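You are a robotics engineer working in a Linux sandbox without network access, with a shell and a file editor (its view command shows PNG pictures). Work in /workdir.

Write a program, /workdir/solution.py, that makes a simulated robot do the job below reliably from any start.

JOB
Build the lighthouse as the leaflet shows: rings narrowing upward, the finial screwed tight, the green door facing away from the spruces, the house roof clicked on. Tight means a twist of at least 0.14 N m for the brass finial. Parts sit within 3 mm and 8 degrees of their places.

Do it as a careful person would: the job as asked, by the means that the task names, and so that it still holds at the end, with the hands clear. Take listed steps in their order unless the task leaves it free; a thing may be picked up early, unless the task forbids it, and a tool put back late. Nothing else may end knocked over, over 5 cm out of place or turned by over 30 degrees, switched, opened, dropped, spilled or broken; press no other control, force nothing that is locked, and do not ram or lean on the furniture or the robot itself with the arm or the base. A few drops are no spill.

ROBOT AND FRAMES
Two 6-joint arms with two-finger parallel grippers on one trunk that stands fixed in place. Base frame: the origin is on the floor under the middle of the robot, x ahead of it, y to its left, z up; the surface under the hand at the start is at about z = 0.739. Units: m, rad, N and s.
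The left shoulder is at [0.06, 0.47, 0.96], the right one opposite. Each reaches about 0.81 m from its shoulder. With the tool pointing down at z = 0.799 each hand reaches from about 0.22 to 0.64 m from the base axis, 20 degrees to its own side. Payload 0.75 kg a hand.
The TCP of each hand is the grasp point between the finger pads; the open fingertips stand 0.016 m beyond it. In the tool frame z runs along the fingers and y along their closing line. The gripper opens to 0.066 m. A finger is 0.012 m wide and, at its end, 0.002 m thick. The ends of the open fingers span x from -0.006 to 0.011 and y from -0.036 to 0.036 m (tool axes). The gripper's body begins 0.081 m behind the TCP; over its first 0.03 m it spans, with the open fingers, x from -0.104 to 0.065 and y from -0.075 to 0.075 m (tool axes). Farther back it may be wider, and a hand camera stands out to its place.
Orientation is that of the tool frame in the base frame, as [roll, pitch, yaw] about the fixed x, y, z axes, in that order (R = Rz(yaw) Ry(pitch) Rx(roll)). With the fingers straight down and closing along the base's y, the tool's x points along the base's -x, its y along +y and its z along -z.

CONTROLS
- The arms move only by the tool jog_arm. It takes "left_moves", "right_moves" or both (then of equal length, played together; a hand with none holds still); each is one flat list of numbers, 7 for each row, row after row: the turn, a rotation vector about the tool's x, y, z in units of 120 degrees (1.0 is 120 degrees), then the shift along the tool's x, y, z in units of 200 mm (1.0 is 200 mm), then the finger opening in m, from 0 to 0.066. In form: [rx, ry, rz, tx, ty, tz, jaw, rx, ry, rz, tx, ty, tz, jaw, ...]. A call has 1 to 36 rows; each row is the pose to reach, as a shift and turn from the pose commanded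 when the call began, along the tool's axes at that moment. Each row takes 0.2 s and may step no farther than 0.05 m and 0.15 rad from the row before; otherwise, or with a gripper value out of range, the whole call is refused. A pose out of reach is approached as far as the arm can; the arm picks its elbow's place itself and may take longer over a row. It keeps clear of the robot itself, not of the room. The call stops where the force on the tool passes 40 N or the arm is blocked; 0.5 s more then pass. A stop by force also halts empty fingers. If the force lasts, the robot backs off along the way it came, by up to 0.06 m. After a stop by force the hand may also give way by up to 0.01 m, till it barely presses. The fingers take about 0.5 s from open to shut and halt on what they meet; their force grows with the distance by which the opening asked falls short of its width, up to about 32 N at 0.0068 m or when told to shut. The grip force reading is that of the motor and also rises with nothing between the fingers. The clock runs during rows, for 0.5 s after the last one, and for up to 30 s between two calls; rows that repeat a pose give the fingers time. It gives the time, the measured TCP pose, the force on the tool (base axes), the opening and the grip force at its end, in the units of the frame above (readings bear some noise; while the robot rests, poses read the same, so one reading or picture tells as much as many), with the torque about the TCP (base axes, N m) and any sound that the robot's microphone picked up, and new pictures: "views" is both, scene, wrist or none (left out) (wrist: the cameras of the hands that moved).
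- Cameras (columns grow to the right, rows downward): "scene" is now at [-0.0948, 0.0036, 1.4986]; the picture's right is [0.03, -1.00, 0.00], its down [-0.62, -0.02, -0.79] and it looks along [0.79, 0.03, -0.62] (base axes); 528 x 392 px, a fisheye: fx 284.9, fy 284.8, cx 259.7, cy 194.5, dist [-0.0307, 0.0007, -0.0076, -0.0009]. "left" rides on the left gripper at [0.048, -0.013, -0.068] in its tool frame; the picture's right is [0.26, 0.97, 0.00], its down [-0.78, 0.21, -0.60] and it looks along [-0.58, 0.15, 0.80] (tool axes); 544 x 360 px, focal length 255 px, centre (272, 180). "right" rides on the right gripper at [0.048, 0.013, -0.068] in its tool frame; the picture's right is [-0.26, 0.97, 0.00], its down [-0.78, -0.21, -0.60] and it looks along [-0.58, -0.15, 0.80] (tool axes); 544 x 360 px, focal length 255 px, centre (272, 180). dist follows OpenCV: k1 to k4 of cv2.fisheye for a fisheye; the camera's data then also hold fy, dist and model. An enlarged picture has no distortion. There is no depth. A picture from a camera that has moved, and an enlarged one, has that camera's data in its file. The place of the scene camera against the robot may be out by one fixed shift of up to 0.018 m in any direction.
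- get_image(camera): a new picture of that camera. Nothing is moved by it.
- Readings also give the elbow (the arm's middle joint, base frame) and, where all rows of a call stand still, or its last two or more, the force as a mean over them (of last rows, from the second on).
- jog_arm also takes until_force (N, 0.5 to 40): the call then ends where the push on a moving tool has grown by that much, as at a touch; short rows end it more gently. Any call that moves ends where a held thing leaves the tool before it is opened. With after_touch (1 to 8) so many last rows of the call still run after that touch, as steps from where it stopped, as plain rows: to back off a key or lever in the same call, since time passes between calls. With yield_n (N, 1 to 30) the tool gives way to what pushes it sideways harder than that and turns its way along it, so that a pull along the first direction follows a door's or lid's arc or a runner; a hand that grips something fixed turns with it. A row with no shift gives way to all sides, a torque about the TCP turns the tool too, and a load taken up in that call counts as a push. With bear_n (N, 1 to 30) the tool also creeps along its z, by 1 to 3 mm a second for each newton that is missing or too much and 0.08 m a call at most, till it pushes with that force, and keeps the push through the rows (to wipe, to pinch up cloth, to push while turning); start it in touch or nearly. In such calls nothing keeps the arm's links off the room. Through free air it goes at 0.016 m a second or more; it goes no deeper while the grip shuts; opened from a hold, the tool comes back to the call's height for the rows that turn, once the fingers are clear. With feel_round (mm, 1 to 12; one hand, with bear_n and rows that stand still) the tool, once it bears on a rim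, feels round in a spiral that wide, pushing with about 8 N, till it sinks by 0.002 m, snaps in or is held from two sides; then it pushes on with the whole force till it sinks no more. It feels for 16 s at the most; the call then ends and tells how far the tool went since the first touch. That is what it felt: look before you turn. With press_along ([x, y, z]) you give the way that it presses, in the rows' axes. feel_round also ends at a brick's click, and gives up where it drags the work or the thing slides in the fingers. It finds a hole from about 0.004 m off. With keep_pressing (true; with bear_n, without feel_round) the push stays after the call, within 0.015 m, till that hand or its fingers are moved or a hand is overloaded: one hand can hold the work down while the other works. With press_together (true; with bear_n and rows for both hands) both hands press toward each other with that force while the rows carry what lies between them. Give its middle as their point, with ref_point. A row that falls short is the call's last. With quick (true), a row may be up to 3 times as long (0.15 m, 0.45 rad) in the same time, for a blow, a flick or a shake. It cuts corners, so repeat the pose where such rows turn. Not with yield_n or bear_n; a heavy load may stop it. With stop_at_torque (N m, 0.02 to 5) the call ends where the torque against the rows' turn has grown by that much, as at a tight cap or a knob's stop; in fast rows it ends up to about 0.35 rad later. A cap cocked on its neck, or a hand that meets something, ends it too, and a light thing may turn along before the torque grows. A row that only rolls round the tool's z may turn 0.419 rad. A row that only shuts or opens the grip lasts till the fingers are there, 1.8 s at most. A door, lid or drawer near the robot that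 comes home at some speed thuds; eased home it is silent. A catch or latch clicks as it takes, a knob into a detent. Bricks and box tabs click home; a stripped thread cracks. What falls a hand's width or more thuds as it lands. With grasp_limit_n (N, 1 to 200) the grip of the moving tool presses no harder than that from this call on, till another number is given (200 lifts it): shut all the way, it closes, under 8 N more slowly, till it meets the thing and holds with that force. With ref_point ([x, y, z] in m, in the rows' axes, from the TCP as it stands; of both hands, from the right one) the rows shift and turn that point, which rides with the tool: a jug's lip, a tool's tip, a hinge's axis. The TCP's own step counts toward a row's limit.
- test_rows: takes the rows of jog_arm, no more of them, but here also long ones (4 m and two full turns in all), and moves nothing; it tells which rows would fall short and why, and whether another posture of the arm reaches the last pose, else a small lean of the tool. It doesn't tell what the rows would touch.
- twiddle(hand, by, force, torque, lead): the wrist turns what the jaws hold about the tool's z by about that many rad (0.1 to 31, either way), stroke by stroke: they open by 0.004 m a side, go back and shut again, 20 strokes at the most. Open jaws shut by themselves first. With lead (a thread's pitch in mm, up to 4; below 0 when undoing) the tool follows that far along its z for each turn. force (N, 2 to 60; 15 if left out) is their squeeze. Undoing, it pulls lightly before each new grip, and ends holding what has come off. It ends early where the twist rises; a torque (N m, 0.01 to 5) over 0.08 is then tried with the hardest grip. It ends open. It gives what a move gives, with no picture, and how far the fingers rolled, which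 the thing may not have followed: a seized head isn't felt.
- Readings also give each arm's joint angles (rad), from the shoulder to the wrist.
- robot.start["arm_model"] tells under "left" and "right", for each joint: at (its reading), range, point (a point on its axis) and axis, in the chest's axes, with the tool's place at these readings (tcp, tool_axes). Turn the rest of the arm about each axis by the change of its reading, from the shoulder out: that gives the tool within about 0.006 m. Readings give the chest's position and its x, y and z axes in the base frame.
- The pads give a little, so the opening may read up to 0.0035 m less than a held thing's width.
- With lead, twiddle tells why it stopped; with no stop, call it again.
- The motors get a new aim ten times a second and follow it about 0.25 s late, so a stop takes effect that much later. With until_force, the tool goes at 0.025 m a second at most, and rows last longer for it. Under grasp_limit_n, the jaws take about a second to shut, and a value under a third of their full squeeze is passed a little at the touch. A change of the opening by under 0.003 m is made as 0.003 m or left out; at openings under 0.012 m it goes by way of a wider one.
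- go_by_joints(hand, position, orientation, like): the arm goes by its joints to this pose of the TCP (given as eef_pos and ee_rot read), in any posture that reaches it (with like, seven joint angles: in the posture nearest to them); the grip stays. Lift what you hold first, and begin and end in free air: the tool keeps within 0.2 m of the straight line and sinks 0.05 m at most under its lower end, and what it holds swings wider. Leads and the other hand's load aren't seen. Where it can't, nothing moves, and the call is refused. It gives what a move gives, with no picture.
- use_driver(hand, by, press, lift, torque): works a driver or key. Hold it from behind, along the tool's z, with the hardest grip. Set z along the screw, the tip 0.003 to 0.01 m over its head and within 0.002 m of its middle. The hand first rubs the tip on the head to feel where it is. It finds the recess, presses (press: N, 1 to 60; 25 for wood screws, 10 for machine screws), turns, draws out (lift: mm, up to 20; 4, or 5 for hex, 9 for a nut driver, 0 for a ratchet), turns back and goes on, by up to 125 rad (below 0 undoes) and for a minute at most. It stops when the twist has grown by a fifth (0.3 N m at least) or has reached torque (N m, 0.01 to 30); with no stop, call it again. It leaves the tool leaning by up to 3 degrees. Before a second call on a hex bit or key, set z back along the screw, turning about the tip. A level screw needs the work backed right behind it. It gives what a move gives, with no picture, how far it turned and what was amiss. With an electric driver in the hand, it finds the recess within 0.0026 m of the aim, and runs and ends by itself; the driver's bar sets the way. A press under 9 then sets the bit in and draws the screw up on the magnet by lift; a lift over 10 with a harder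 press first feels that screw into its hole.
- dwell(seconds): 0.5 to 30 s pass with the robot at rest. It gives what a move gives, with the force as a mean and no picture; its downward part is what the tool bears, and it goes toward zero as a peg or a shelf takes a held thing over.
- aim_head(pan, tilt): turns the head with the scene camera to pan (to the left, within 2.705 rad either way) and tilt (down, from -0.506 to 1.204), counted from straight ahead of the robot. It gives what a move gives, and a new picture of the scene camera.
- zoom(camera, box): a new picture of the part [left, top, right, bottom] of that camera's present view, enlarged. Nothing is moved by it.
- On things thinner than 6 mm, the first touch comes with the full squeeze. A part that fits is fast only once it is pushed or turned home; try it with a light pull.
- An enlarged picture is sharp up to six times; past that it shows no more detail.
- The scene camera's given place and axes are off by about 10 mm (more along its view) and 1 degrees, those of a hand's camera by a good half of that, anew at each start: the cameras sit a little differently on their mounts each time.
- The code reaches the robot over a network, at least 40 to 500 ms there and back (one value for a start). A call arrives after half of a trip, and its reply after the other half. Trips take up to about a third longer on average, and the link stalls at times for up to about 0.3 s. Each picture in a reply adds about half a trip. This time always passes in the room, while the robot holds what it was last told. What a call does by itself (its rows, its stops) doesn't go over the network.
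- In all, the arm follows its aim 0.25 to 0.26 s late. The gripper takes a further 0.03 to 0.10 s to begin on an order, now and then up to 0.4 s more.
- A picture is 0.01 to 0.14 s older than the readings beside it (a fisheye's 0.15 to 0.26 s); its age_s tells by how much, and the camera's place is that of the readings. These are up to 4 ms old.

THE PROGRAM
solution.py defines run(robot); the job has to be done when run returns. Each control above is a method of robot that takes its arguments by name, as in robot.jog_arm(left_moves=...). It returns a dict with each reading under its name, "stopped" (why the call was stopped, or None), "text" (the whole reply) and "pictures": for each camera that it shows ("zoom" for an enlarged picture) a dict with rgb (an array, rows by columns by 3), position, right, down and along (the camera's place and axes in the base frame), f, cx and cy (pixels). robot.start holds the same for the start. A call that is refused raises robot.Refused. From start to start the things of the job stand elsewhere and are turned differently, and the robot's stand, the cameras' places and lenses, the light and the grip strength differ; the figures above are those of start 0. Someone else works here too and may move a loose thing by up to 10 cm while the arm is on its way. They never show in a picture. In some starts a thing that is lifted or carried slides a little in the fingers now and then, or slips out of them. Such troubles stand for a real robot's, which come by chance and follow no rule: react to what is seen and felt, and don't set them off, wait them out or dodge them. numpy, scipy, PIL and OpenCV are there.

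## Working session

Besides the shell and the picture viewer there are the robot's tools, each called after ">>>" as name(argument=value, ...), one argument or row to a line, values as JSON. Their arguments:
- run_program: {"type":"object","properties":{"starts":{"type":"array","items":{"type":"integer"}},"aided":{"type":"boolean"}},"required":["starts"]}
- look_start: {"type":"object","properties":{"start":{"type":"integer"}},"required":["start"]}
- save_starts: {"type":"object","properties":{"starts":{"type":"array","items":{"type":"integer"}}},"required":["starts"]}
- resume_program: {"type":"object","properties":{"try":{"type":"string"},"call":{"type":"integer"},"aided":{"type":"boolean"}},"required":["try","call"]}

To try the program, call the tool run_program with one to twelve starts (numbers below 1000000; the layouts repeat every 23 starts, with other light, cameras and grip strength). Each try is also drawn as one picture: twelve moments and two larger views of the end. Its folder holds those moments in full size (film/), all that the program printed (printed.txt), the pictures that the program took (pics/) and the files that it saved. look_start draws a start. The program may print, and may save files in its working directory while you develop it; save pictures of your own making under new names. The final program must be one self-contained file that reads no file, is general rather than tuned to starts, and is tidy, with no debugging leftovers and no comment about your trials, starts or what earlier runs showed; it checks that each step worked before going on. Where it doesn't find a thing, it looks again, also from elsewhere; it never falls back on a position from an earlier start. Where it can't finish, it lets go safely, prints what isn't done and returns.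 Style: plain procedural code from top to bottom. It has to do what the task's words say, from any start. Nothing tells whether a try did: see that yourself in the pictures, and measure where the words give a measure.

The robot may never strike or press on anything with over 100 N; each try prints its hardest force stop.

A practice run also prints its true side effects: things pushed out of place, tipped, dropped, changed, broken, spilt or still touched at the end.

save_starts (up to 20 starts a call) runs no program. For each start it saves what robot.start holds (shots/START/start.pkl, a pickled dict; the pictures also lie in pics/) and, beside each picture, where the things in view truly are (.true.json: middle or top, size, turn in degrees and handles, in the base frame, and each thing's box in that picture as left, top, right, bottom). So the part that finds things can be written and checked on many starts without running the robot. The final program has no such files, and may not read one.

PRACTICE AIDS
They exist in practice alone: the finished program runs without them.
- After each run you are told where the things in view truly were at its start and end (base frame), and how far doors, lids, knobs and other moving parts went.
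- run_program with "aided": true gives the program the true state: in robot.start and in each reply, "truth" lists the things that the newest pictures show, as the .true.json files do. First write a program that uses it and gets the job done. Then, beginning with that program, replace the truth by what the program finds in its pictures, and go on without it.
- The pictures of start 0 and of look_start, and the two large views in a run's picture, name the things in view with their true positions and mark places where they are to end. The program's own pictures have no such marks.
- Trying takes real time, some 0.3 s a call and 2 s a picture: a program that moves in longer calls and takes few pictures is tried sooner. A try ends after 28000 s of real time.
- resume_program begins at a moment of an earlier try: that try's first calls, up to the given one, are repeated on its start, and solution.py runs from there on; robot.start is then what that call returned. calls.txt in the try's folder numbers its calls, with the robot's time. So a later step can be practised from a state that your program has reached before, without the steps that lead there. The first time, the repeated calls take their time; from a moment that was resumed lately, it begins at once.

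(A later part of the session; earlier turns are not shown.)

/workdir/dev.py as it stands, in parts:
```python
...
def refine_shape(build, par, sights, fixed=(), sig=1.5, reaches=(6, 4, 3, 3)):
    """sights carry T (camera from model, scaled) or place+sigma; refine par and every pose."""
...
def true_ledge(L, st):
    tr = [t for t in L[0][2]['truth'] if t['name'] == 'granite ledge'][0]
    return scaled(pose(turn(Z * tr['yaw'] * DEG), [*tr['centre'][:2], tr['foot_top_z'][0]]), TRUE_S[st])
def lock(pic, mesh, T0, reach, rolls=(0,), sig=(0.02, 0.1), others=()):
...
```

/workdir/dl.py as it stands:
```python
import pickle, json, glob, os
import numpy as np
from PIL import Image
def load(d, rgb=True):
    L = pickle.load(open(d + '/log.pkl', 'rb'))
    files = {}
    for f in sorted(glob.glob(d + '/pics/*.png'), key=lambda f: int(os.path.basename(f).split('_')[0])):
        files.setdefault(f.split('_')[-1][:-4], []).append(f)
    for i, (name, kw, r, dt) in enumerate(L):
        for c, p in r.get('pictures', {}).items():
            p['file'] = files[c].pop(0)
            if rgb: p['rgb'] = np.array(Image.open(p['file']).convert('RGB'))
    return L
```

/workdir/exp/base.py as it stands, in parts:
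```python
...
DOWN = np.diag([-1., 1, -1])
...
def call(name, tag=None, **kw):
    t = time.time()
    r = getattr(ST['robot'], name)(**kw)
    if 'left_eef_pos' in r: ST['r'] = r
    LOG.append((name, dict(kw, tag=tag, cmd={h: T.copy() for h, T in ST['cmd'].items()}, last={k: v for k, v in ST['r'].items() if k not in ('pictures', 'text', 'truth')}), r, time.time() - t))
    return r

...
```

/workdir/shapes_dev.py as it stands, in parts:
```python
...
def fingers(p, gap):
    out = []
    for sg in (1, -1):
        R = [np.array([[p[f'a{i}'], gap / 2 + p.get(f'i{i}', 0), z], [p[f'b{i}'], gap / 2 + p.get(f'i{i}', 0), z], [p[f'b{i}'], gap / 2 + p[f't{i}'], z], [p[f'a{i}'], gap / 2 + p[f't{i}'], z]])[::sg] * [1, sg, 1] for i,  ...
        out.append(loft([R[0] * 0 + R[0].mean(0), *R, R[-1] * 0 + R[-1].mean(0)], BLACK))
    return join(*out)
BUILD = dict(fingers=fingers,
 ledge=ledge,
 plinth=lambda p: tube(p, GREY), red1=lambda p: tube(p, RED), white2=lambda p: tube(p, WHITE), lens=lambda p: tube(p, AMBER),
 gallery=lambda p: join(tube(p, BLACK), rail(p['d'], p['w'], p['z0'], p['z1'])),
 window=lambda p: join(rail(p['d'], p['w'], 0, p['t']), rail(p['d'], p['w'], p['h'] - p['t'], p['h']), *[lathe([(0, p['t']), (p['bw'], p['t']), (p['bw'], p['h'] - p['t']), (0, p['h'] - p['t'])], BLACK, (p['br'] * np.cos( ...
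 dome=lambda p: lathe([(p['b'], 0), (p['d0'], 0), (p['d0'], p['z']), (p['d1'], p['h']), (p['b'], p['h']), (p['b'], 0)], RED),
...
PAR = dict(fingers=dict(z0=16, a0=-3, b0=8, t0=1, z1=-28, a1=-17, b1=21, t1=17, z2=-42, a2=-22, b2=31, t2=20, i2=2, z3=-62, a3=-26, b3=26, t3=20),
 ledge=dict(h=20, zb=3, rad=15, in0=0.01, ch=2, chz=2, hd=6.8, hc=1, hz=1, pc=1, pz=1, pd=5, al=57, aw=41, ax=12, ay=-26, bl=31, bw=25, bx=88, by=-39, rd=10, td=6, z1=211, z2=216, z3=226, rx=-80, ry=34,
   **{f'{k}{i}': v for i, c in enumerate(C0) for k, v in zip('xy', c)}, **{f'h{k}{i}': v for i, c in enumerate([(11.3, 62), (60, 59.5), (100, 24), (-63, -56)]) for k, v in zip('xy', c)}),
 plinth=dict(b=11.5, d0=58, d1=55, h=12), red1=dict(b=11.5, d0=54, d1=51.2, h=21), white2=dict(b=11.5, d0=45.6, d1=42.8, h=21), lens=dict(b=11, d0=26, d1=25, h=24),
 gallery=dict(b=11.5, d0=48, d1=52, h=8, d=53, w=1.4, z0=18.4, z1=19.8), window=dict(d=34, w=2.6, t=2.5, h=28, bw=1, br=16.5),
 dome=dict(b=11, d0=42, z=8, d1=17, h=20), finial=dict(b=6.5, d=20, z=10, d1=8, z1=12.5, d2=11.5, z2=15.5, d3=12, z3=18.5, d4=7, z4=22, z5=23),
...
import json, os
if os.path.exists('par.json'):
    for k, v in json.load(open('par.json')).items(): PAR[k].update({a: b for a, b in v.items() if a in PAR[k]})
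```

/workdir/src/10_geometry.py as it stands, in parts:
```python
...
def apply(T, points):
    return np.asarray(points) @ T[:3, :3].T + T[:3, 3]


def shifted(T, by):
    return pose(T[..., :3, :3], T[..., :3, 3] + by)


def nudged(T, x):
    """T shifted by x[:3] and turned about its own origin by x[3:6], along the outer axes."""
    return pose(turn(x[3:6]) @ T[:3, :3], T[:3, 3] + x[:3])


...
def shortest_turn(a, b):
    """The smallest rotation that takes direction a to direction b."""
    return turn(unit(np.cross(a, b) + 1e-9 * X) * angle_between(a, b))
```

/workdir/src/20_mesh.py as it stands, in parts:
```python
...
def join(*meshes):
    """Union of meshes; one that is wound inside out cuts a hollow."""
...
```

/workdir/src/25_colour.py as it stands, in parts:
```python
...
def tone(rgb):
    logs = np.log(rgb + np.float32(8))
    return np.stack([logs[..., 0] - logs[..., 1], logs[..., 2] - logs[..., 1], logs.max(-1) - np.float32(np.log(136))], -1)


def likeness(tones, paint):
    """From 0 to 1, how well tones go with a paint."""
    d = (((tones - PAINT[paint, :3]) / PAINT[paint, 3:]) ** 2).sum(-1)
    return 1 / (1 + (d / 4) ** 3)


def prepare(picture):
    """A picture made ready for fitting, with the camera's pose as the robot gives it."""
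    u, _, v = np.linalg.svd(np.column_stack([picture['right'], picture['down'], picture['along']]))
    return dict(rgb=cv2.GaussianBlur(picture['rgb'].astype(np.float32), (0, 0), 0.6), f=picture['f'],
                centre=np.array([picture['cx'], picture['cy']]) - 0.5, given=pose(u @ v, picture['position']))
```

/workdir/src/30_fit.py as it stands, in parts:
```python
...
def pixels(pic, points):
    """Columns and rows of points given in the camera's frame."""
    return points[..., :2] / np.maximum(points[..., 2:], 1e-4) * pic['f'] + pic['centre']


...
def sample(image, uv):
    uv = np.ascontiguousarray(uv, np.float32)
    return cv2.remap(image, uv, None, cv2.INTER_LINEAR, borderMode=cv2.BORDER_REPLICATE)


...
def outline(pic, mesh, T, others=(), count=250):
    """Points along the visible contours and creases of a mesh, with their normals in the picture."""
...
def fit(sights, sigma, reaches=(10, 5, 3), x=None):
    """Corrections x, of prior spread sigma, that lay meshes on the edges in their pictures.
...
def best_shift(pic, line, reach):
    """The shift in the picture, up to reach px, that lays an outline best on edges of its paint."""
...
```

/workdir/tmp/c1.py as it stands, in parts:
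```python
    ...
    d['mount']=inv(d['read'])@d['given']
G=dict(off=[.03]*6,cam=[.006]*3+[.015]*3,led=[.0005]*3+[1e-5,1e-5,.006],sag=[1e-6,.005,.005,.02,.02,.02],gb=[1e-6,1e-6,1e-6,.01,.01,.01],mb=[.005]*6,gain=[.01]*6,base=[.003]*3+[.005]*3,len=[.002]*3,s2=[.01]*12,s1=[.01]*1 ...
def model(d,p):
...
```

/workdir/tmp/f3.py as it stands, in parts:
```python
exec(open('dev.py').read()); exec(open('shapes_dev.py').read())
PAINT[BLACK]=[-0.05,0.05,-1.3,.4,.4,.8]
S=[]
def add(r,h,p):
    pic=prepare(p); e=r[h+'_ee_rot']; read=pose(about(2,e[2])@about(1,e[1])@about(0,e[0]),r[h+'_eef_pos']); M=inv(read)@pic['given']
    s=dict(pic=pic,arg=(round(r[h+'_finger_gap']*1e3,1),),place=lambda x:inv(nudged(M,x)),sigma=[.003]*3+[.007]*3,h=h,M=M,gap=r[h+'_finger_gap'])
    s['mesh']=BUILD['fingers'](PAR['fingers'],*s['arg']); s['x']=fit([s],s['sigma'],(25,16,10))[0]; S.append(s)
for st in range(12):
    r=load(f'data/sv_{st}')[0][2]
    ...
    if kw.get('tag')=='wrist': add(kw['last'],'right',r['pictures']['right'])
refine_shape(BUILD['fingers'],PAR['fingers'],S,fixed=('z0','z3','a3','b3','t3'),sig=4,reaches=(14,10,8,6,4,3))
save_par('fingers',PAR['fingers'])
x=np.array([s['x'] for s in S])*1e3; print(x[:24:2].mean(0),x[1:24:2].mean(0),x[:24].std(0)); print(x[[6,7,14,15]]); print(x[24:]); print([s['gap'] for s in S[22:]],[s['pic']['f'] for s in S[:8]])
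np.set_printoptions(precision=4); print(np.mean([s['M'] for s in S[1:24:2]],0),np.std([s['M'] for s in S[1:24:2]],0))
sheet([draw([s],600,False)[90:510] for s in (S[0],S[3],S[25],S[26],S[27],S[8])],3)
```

View /workdir/tmp/a.png

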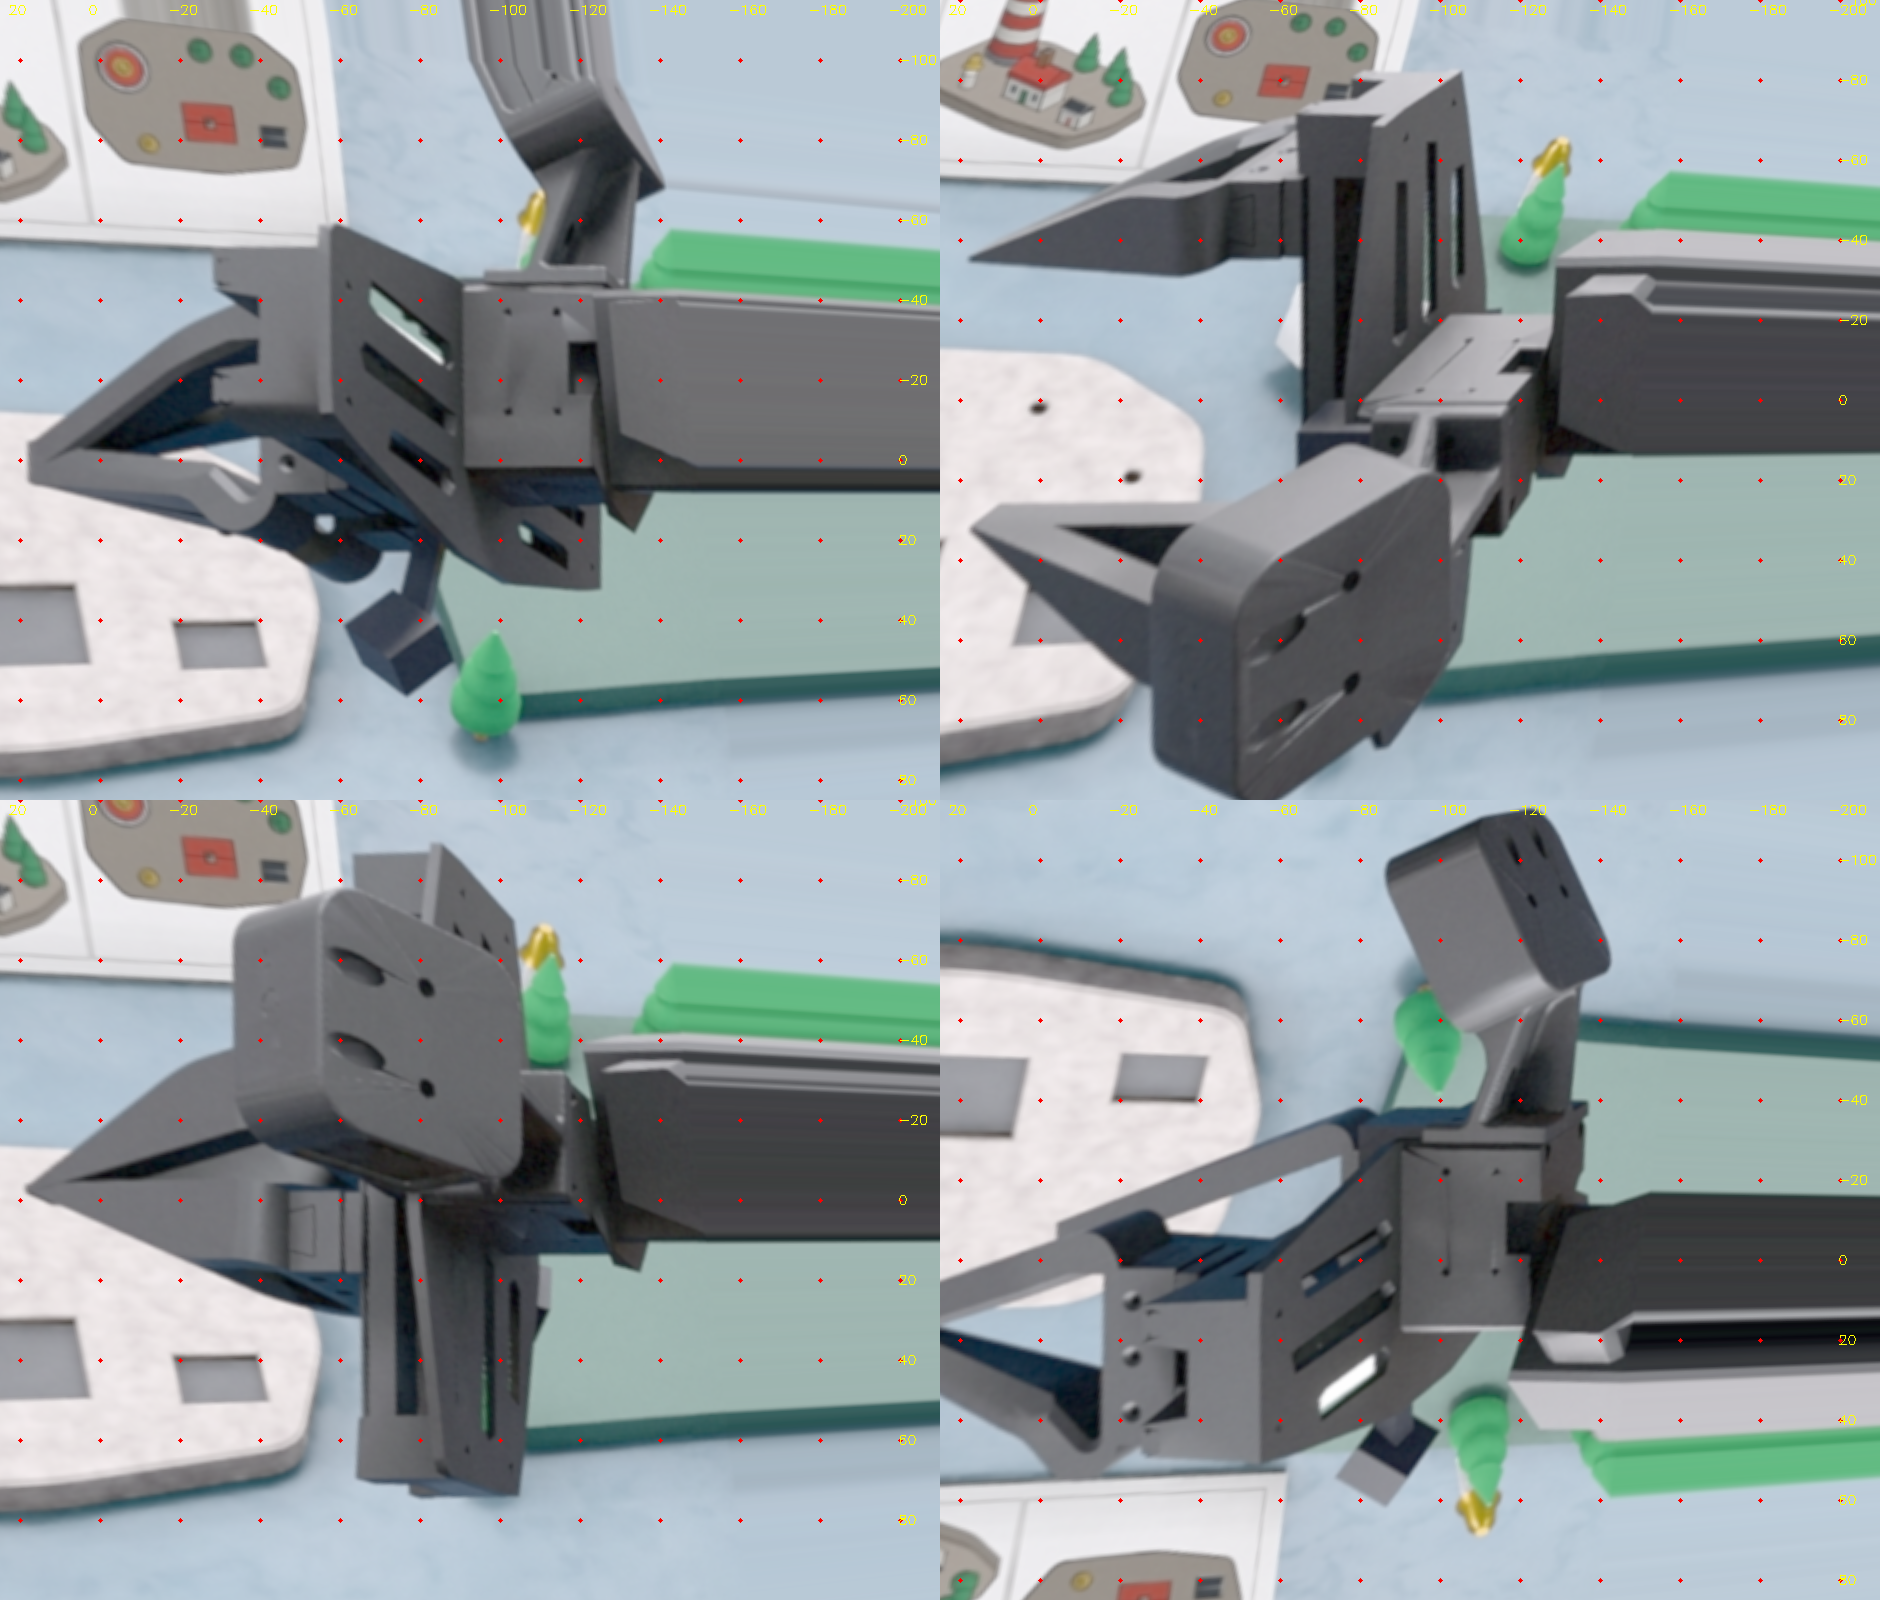

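```bash
cd /workdir && python3 - <<'E'
import json
d=json.load(open('par.json')); d['fingers']=dict(z0=16,a0=-2.5,b0=7.5,t0=0.5,z1=-42,a1=-18,b1=23,t1=26,i1=0,i0=0,z2=-57,a2=-24,b2=31,t2=28,i2=0,z3=-64,a3=-24,b3=30,t3=28); json.dump(d,open('par.json','w'))
s=open('shapes_dev.py').read().replace("t1=17,","t1=17, i1=0, i0=0,"); open('shapes_dev.py','w').write(s)
s=open('tmp/f3.py').read()
s=s.replace("s['x']=fit([s],s['sigma'],(25,16,10))[0]; S.append(s)","""R=[]
    for dz in (-.005,0,.005):
        x=np.zeros(6); x[:3]=M[:3,2]*dz; d=best_shift(pic,outline(pic,s['mesh'],s['place'](x)),40); x[:3]-=M[:3,:2]@d/pic['f']*.07
        x=fit([s],s['sigma'],(20,12,8,6),x)[0]; R.append((s['support'],list(x)))
    s['x']=np.array(max(R)[1]); S.append(s)""").replace("sig=4,reaches=(14,10,8,6,4,3)","sig=1.5,reaches=(10,8,6,4,3)").replace("np.set_printoptions(precision=4); print(","0 and print(")
open('tmp/f3.py','w').write(s)
E
python3 tmp/f3.py
```

```text
a0=0.72 b0=9.56 t0=-0.35 z1=-43.02 a1=-16.61 b1=23.27 t1=21.94 i1=1.54 i0=-2.26 z2=-57.62 a2=-18.44(±0.5) b2=31.32 t2=27.04 i2=0.30 | support [0.36 0.49 0.67 0.91]
[-2.43  1.23  0.38  7.7  -2.44  1.95] [-0.73  0.67  1.73 -9.56 -2.54  3.57] [ 4.23  2.6   6.99  9.87 12.92 14.31]
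[[ -3.56   4.01  -2.46   1.67   8.7  -10.83]
 [  1.72   6.7   -4.25  -8.41  -5.27  42.15]
 [ -3.74   0.92   1.     9.58   6.36   7.44]
 [ -2.81  -4.32   2.06  -6.53 -15.69   5.16]]
[[ -2.74  -3.97  11.6  -17.3  -18.56  -8.24]
 [ -1.77  -3.49  11.34 -17.1  -15.13  -5.65]
 [  4.23   3.23  -1.7    3.28 -12.46  -0.45]
 [ -0.04  -0.39  -1.89  -3.53  22.83   9.89]
 [-10.25   8.75  -6.13  -0.08  -0.89  -1.44]
 [ -1.76  -3.46  11.53 -17.99 -11.99  -5.26]
 [ -1.98  -3.26  11.11 -19.95 -11.89  -5.77]]
[0.0659, 0.0659, 0.066, 0.066, 0.0196, 0.0, 0.0, 0.066, 0.066] [254.9, 254.9, 254.9, 254.9, 254.9, 254.9, 254.9, 254.9]
```

View /workdir/tmp/a.png

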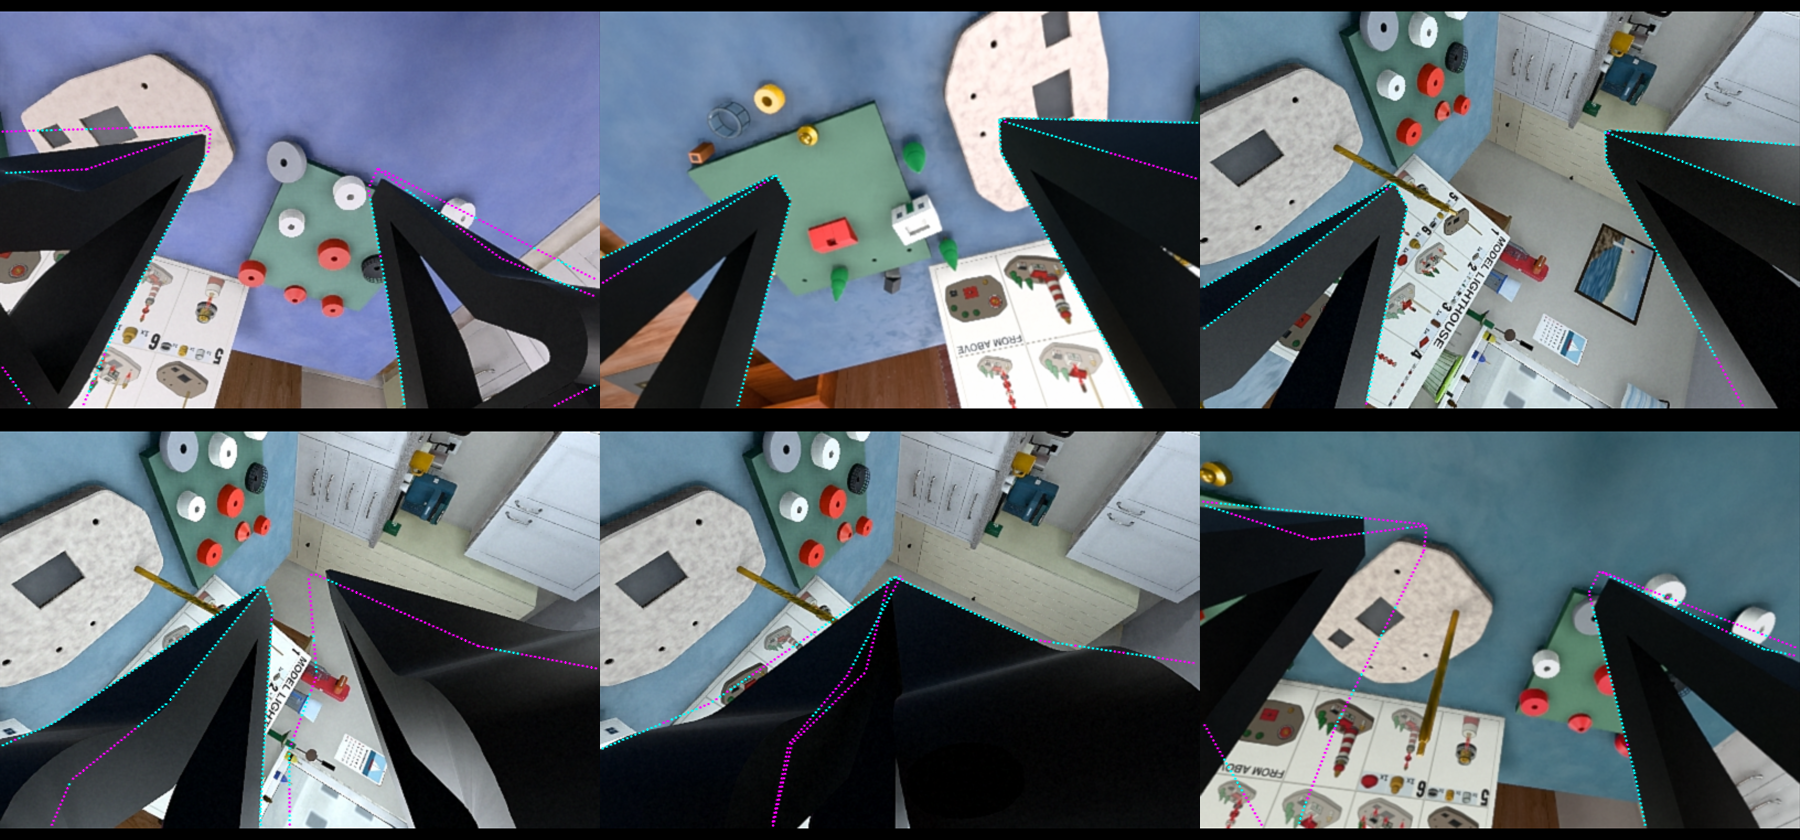

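```bash
cd /workdir && python3 - <<'E'
import json
s=open('src/30_fit.py').read()
s=s.rstrip('\n')+'''


def slide(pic, mesh, T, reach, depth=0.0, others=()):
    """T, moved by up to reach across the view and depth along it, to where the outline meets edges of its paint."""
    line = outline(pic, mesh, T, others, 60)
    if len(line['uv']) < 8:
        return T
    P = apply(T, line['points'])
    size = P[:, 2].mean() / pic['f']
    k = max(1.0, reach / size / 14)
    across, along = (np.arange(-int(r / size / k / step), int(r / size / k / step) + 1) * size * k * step
                     for r, step in ((reach, 1), (depth, 2)))
    grid = np.stack(np.meshgrid(across, across, along), -1).reshape(-1, 3)
    moves = grid @ shortest_turn(Z, P.mean(0)).T
    small = cv2.resize(pic['rgb'], None, fx=1 / k, fy=1 / k, interpolation=cv2.INTER_AREA)
    uv = (pixels(pic, P[:, None] + moves) + 0.5) / k - 0.5
    a, b = (sample(small, uv + side * line['normal'][:, None]) for side in (-1.2, 1.2))
    step, paint = ((a - b) ** 2).sum(2), line['inner'][:, None]
    beyond = np.where(line['outer'][:, None] < 0, 1 - 0.6 * likeness(tone(b), paint), 1)
    score = (step / (step + 30 ** 2) * (0.05 + likeness(tone(a), paint)) * beyond).mean(0)
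    return shifted(T, moves[np.argmax(score * (1 - 0.1 * ((grid / [reach, reach, depth + MM]) ** 2).sum(1)))])


'''
open('src/30_fit.py','w').write(s)
d=json.load(open('par.json')); d['fingers']=dict(z0=16,a0=-2.5,b0=7.5,t0=0.5,z1=-42,a1=-18,b1=23,t1=26,i1=0,i0=0,z2=-57,a2=-24,b2=31,t2=28,i2=0,z3=-64,a3=-24,b3=30,t3=28); json.dump(d,open('par.json','w'))
s=open('shapes_dev.py').read().replace("    return join(*out)\n","    m = join(*out); m['sharp'] &= False\n    return m\n"); open('shapes_dev.py','w').write(s)
s=open('tmp/f3.py').read()
a=s.index("R=[]"); b=s.index("for st in range(12)")
s=s[:a]+"""T=slide(pic,s['mesh'],inv(M),.012,.018); x=np.zeros(6); x[:3]=inv(T)[:3,3]-M[:3,3]
    s['x']=fit([s],s['sigma'],(10,6),x)[0]; S.append(s)
"""+s[b:]
s=s.replace("[.003]*3","[.005]*3").replace("fixed=('z0',","fixed=('z0','t0',")
open('tmp/f3.py','w').write(s)
E
python3 tmp/f3.py
```

```text
a0=-0.61 b0=9.06 z1=-43.67(±0.5) a1=-20.47 b1=21.86 t1=24.70 i1=4.16 i0=-0.97 z2=-59.59(±0.5) a2=-20.50(±0.7) b2=31.52 t2=25.86 i2=3.04 | support [0.39 0.84 0.92 0.96]
[-1.24  0.11  1.06  1.99 -2.32 -2.23] [-0.24  0.7   3.75 -1.84 -0.57 -0.38] [4.6  2.76 6.23 5.71 6.01 9.54]
[[ -0.82   3.48   3.8   -4.74  -2.67  -8.83]
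 [ -2.16  -2.     8.46 -10.87  -0.51  -0.15]
 [ -1.17  -0.16   7.17   2.27  -6.03   4.02]
 [ -2.76  -3.19  -1.3    0.93  -5.97   8.07]]
[[ -2.83  -2.67   8.79  -7.67  -5.08  -4.26]
 [ -1.87  -2.18   8.57  -7.9   -1.9   -1.11]
 [ -1.72   1.72   1.3   -2.05  15.62  27.31]
 [ -1.32   7.6  -10.54   3.1   12.89 -17.57]
 [  4.03  -1.    -6.28 -12.2    5.97  -4.49]
 [ -1.89  -2.09   8.69  -8.43   1.93  -0.5 ]
 [ -2.13  -1.84   8.33  -9.66   1.85  -0.54]]
[0.0659, 0.0659, 0.066, 0.066, 0.0196, 0.0, 0.0, 0.066, 0.066] [254.9, 254.9, 254.9, 254.9, 254.9, 254.9, 254.9, 254.9]
```

View /workdir/tmp/a.png

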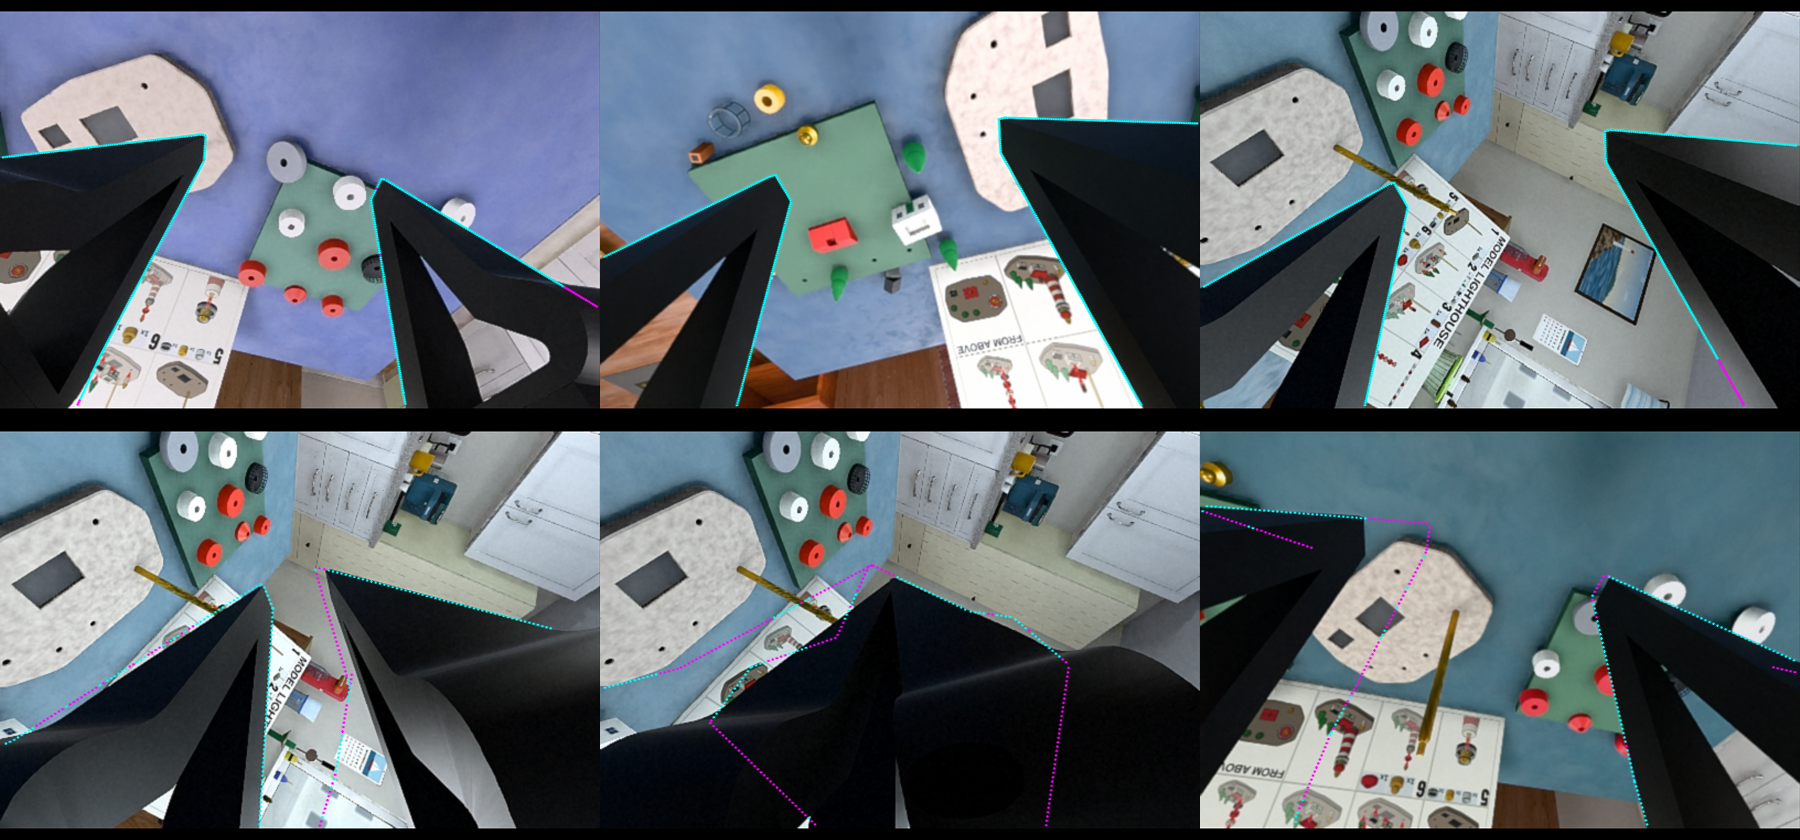

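```bash
cd /workdir && python3 - <<'E'
import json
d=json.load(open('par.json')); d['fingers'].update(i0=0,i1=4.5,a0=-1.5,b0=8.5); json.dump(d,open('par.json','w'))
s=open('tmp/f3.py').read()
s=s.replace(".012,.018",".014,.03").replace("fixed=('z0','t0',","fixed=('z0','t0','i0',").replace("sig=1.5","sig=3")
s=s.replace("refine_shape(","""for s in S[24:]:
    s['x']=None; s['sigma']=[.0003]*3+[.001]*3; s['place']=lambda x,M=nudged(s['M'],np.array([-1.85,-1.8,5.5,-9.5,3.,-2])*1e-3):inv(nudged(M,x))
refine_shape(""")
open('tmp/f3.py','w').write(s)
E
python3 tmp/f3.py
```

```text
a0=-1.31 b0=8.86 z1=-42.60(±0.6) a1=-21.13 b1=20.69 t1=26.30 i1=5.10 z2=-57.13(±2.3) a2=-25.09(±1.0) b2=32.76(±1.9) t2=26.08(±2.8) i2=6.27 | support [0.57 0.86 0.92 0.96]
[-1.44  0.58  0.36  0.02 -0.88 -0.03] [-0.13  0.78  1.92 -0.02  0.6  -2.2 ] [5.31 3.06 6.56 5.14 4.83 5.24]
[[ -0.52   3.14   0.98  -5.63  -0.05  -9.22]
 [ -1.91  -1.56   5.81 -10.03   2.23   0.34]
 [ -0.84  -0.62   4.49   1.45  -3.95   3.69]
 [ -2.49  -2.53  -4.34   4.4   -4.1    9.27]]
[[-0.93 -0.41  0.15  0.58 -0.66 -0.39]
 [ 0.16 -0.15  0.2   0.06 -0.01  0.09]
 [-0.16 -0.09  0.24 -0.52 -0.02  0.43]
 [ 0.27  0.21  0.16 -0.25  0.06  0.34]
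 [ 0.39  0.17  0.2  -0.18  0.27  0.37]
 [ 0.32 -0.08  0.41 -0.14  0.5   0.23]
 [ 0.06  0.2   0.15 -0.5   0.24  0.18]]
[0.0659, 0.0659, 0.066, 0.066, 0.0196, 0.0, 0.0, 0.066, 0.066] [254.9, 254.9, 254.9, 254.9, 254.9, 254.9, 254.9, 254.9]
```

View /workdir/tmp/a.png

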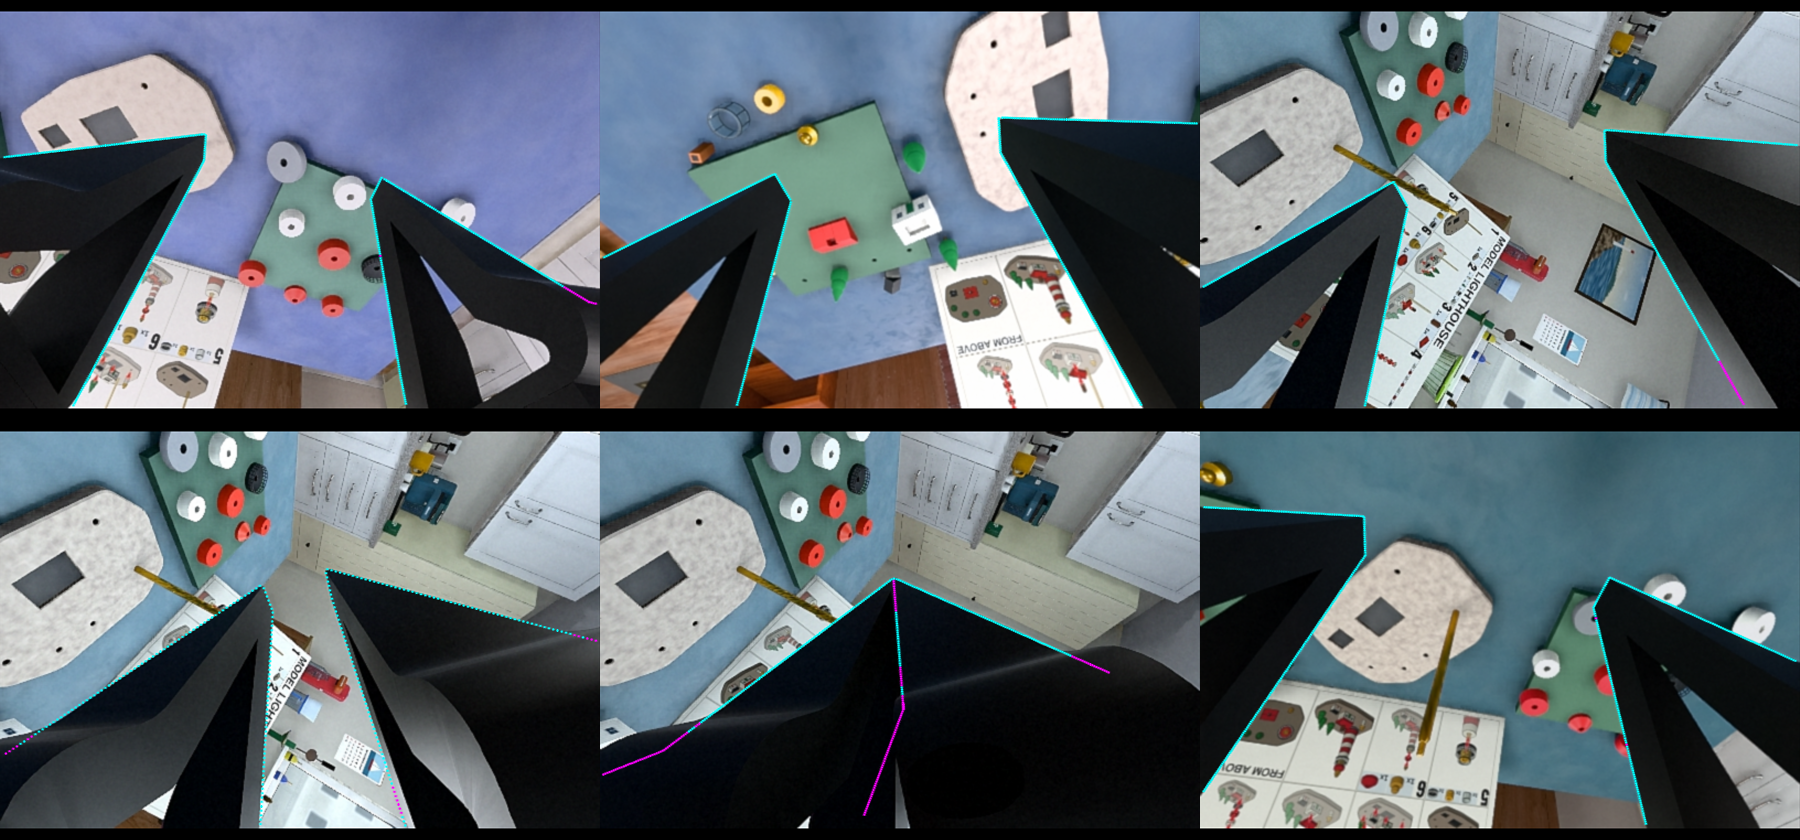

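```bash
cd /workdir
cat > src/50_survey.py <<'E'
# ---------------------------------------------------------------- the view from the head


def mosaic(tiles, f=1600, size=(2500, 900)):
    """One picture, evenly exposed, out of enlarged pictures that share an axis."""
    rgb, cover = np.zeros(size[::-1] + (3,), np.float32), np.zeros(size[::-1], bool)
    cx, cy = size[0] / 2, size[1] / 2
    for tile in tiles:
        k = f / tile['f']
        A = np.array([[k, 0, cx - 0.5 - k * (tile['cx'] - 0.5)], [0, k, cy - 0.5 - k * (tile['cy'] - 0.5)]])
        part = cv2.warpAffine(tile['rgb'], A, size, flags=cv2.INTER_CUBIC, borderMode=cv2.BORDER_REPLICATE)
        new = cv2.warpAffine(np.full(tile['rgb'].shape[:2], 255, np.uint8), A, size) == 255
        both = new & cover
        gain = np.median((rgb[both] + 1) / (part[both] + 1.0)) if both.any() else 1.0
        rgb[new & ~cover] = part[new & ~cover] * gain
        cover |= new
    return {**tiles[0], 'rgb': rgb, 'f': f, 'cx': cx, 'cy': cy}


E
cat > tmp/g1.py <<'E'
exec(open('dev.py').read()); exec(open('shapes_dev.py').read())
mesh=BUILD['ledge'](PAR['ledge']); out={}
for st in range(12):
    L=load(f'data/sv_{st}'); tiles=[r['pictures']['zoom'] for n,kw,r,dt in L if kw.get('tag')=='survey']
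    t=time.time(); m=mosaic([tiles[i] for i in (2,1,3,0,4,7,8,6,9,5,10)]); pic=prepare(m); t=time.time()-t
    W=true_ledge(L,st); s=lock(pic,mesh,inv(pic['given'])@W,70); cam=W@inv(s['T'])
    tr={}
    for n,kw,r,dt in L:
        for a in r.get('truth',[]): tr[a['name'],tuple(np.round(a['centre'],2))]=a
    print(st,round(t,2),round(s['support'],2),(cam[:3,3]-pic['given'][:3,3])*1e3,pic['given'][:3,3],len(tr),round(tiles[2]['f']))
    m['rgb']=m['rgb'].astype(np.float16); pickle.dump(dict(m=m,cam=cam,W=W,truth=list(tr.values())),open(f'tmp/mos{st}.pkl','wb'))
    if st in (0,2):
        for a in tr.values(): print('  ',*a.values())
E
python3 tmp/g1.py
```

```text
0 0.6 0.92 [-8.08  2.57  1.15] [-0.11  0.    1.47] 16 1684
   granite ledge [0.473, -0.054, 0.846] [0.244, 0.168, 0.214] -55.0 0 [0.739, 0.953]
   tower plinth [0.434, 0.137, 0.757] [0.055, 0.055, 0.011] -179.0 32 [0.736, 0.778]
   large red ring [0.559, 0.252, 0.766] [0.051, 0.051, 0.02] -95.0 0 [0.756, 0.775]
   large white ring [0.437, 0.394, 0.758] [0.048, 0.048, 0.02] -150.0 28 [0.735, 0.781]
   medium red ring [0.644, 0.14, 0.766] [0.046, 0.046, 0.02] -137.0 0 [0.756, 0.775]
   medium white ring [0.447, 0.23, 0.766] [0.043, 0.043, 0.02] 98.0 0 [0.756, 0.775]
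   small red ring [0.68, 0.298, 0.766] [0.04, 0.04, 0.02] 96.0 0 [0.756, 0.775]
   small white ring [0.52, 0.171, 0.766] [0.038, 0.038, 0.02] -129.0 0 [0.756, 0.775]
   railed gallery [0.566, 0.331, 0.765] [0.05, 0.05, 0.019] -95.0 0 [0.756, 0.774]
   amber lens [0.37, -0.293, 0.75] [0.025, 0.025, 0.023] -71.0 0 [0.739, 0.761]
   lantern window [0.329, -0.409, 0.752] [0.032, 0.032, 0.026] 48.0 0 [0.739, 0.765]
   lantern dome [0.677, 0.225, 0.765] [0.04, 0.04, 0.019] 168.0 0 [0.756, 0.774]
   keeper house [0.485, -0.25, 0.773] [0.053, 0.038, 0.034] -55.0 0 [0.756, 0.79]
   brick chimney [0.362, -0.356, 0.755] [0.011, 0.011, 0.032] 102.0 0 [0.739, 0.771]
   oil shed [0.468, -0.388, 0.773] [0.029, 0.026, 0.035] 170.0 0 [0.756, 0.791]
   toy spruce [0.608, -0.255, 0.779] [0.026, 0.026, 0.07] -95.0 0 [0.744, 0.814]
1 0.54 0.9 [ 2.65  7.4  10.77] [-0.11 -0.    1.47] 16 1684
2 0.53 0.9 [ 1.13  0.08 -4.65] [-0.11 -0.    1.47] 16 1684
   granite ledge [0.486, 0.019, 0.855] [0.252, 0.174, 0.221] -69.0 0 [0.744, 0.966]
   tower plinth [0.452, 0.216, 0.768] [0.057, 0.057, 0.012] -95.0 0 [0.762, 0.774]
   large red ring [0.546, 0.29, 0.772] [0.053, 0.053, 0.02] -95.0 0 [0.762, 0.783]
   large white ring [0.468, 0.38, 0.772] [0.05, 0.05, 0.02] -95.0 0 [0.762, 0.783]
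   medium red ring [0.597, 0.22, 0.772] [0.047, 0.047, 0.02] 169.0 0 [0.762, 0.783]
   medium white ring [0.46, 0.298, 0.772] [0.044, 0.044, 0.02] -95.0 0 [0.762, 0.783]
   small red ring [0.649, 0.374, 0.772] [0.042, 0.042, 0.02] -110.0 0 [0.762, 0.783]
   small white ring [0.538, 0.208, 0.772] [0.039, 0.039, 0.02] -95.0 0 [0.762, 0.783]
   railed gallery [0.382, 0.33, 0.754] [0.052, 0.052, 0.019] -23.0 0 [0.745, 0.764]
   amber lens [0.295, -0.302, 0.756] [0.025, 0.025, 0.023] 52.0 0 [0.744, 0.768]
   lantern window [0.401, -0.337, 0.776] [0.033, 0.033, 0.027] -104.0 0 [0.762, 0.789]
   lantern dome [0.667, 0.279, 0.772] [0.041, 0.041, 0.02] -81.0 0 [0.762, 0.782]
   keeper house [0.469, -0.234, 0.78] [0.055, 0.039, 0.035] 59.0 0 [0.762, 0.797]
   brick chimney [0.316, -0.353, 0.75] [0.012, 0.012, 0.033] 79.0 90 [0.744, 0.756]
   oil shed [0.46, -0.474, 0.759] [0.03, 0.027, 0.036] 153.0 144 [0.737, 0.782]
   toy spruce [0.609, -0.181, 0.781] [0.027, 0.027, 0.072] 8.0 0 [0.744, 0.817]
3 0.53 0.9 [-2.81  3.    1.72] [-0.11 -0.    1.47] 16 1684
4 0.53 0.92 [-10.97   5.05   2.29] [-0.11 -0.    1.47] 16 1684
5 0.54 0.86 [10.15 14.11  2.33] [-0.11  0.    1.47] 16 1684
6 0.54 0.9 [  6.9  -10.65 -13.08] [-0.11 -0.    1.47] 16 1684
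7 0.52 0.92 [ 13.1   -2.05 -10.96] [-0.11 -0.    1.47] 16 1684
8 0.52 0.91 [-20.76  15.69  11.67] [-0.11  0.    1.47] 16 1684
9 0.51 0.91 [15.86 -1.32 -4.44] [-0.11 -0.    1.47] 16 1684
10 0.53 0.91 [  9.82   3.19 -12.21] [-0.11 -0.    1.47] 16 1684
11 0.51 0.86 [ 14.42  -7.38 -11.14] [-0.11 -0.    1.47] 16 1684
```

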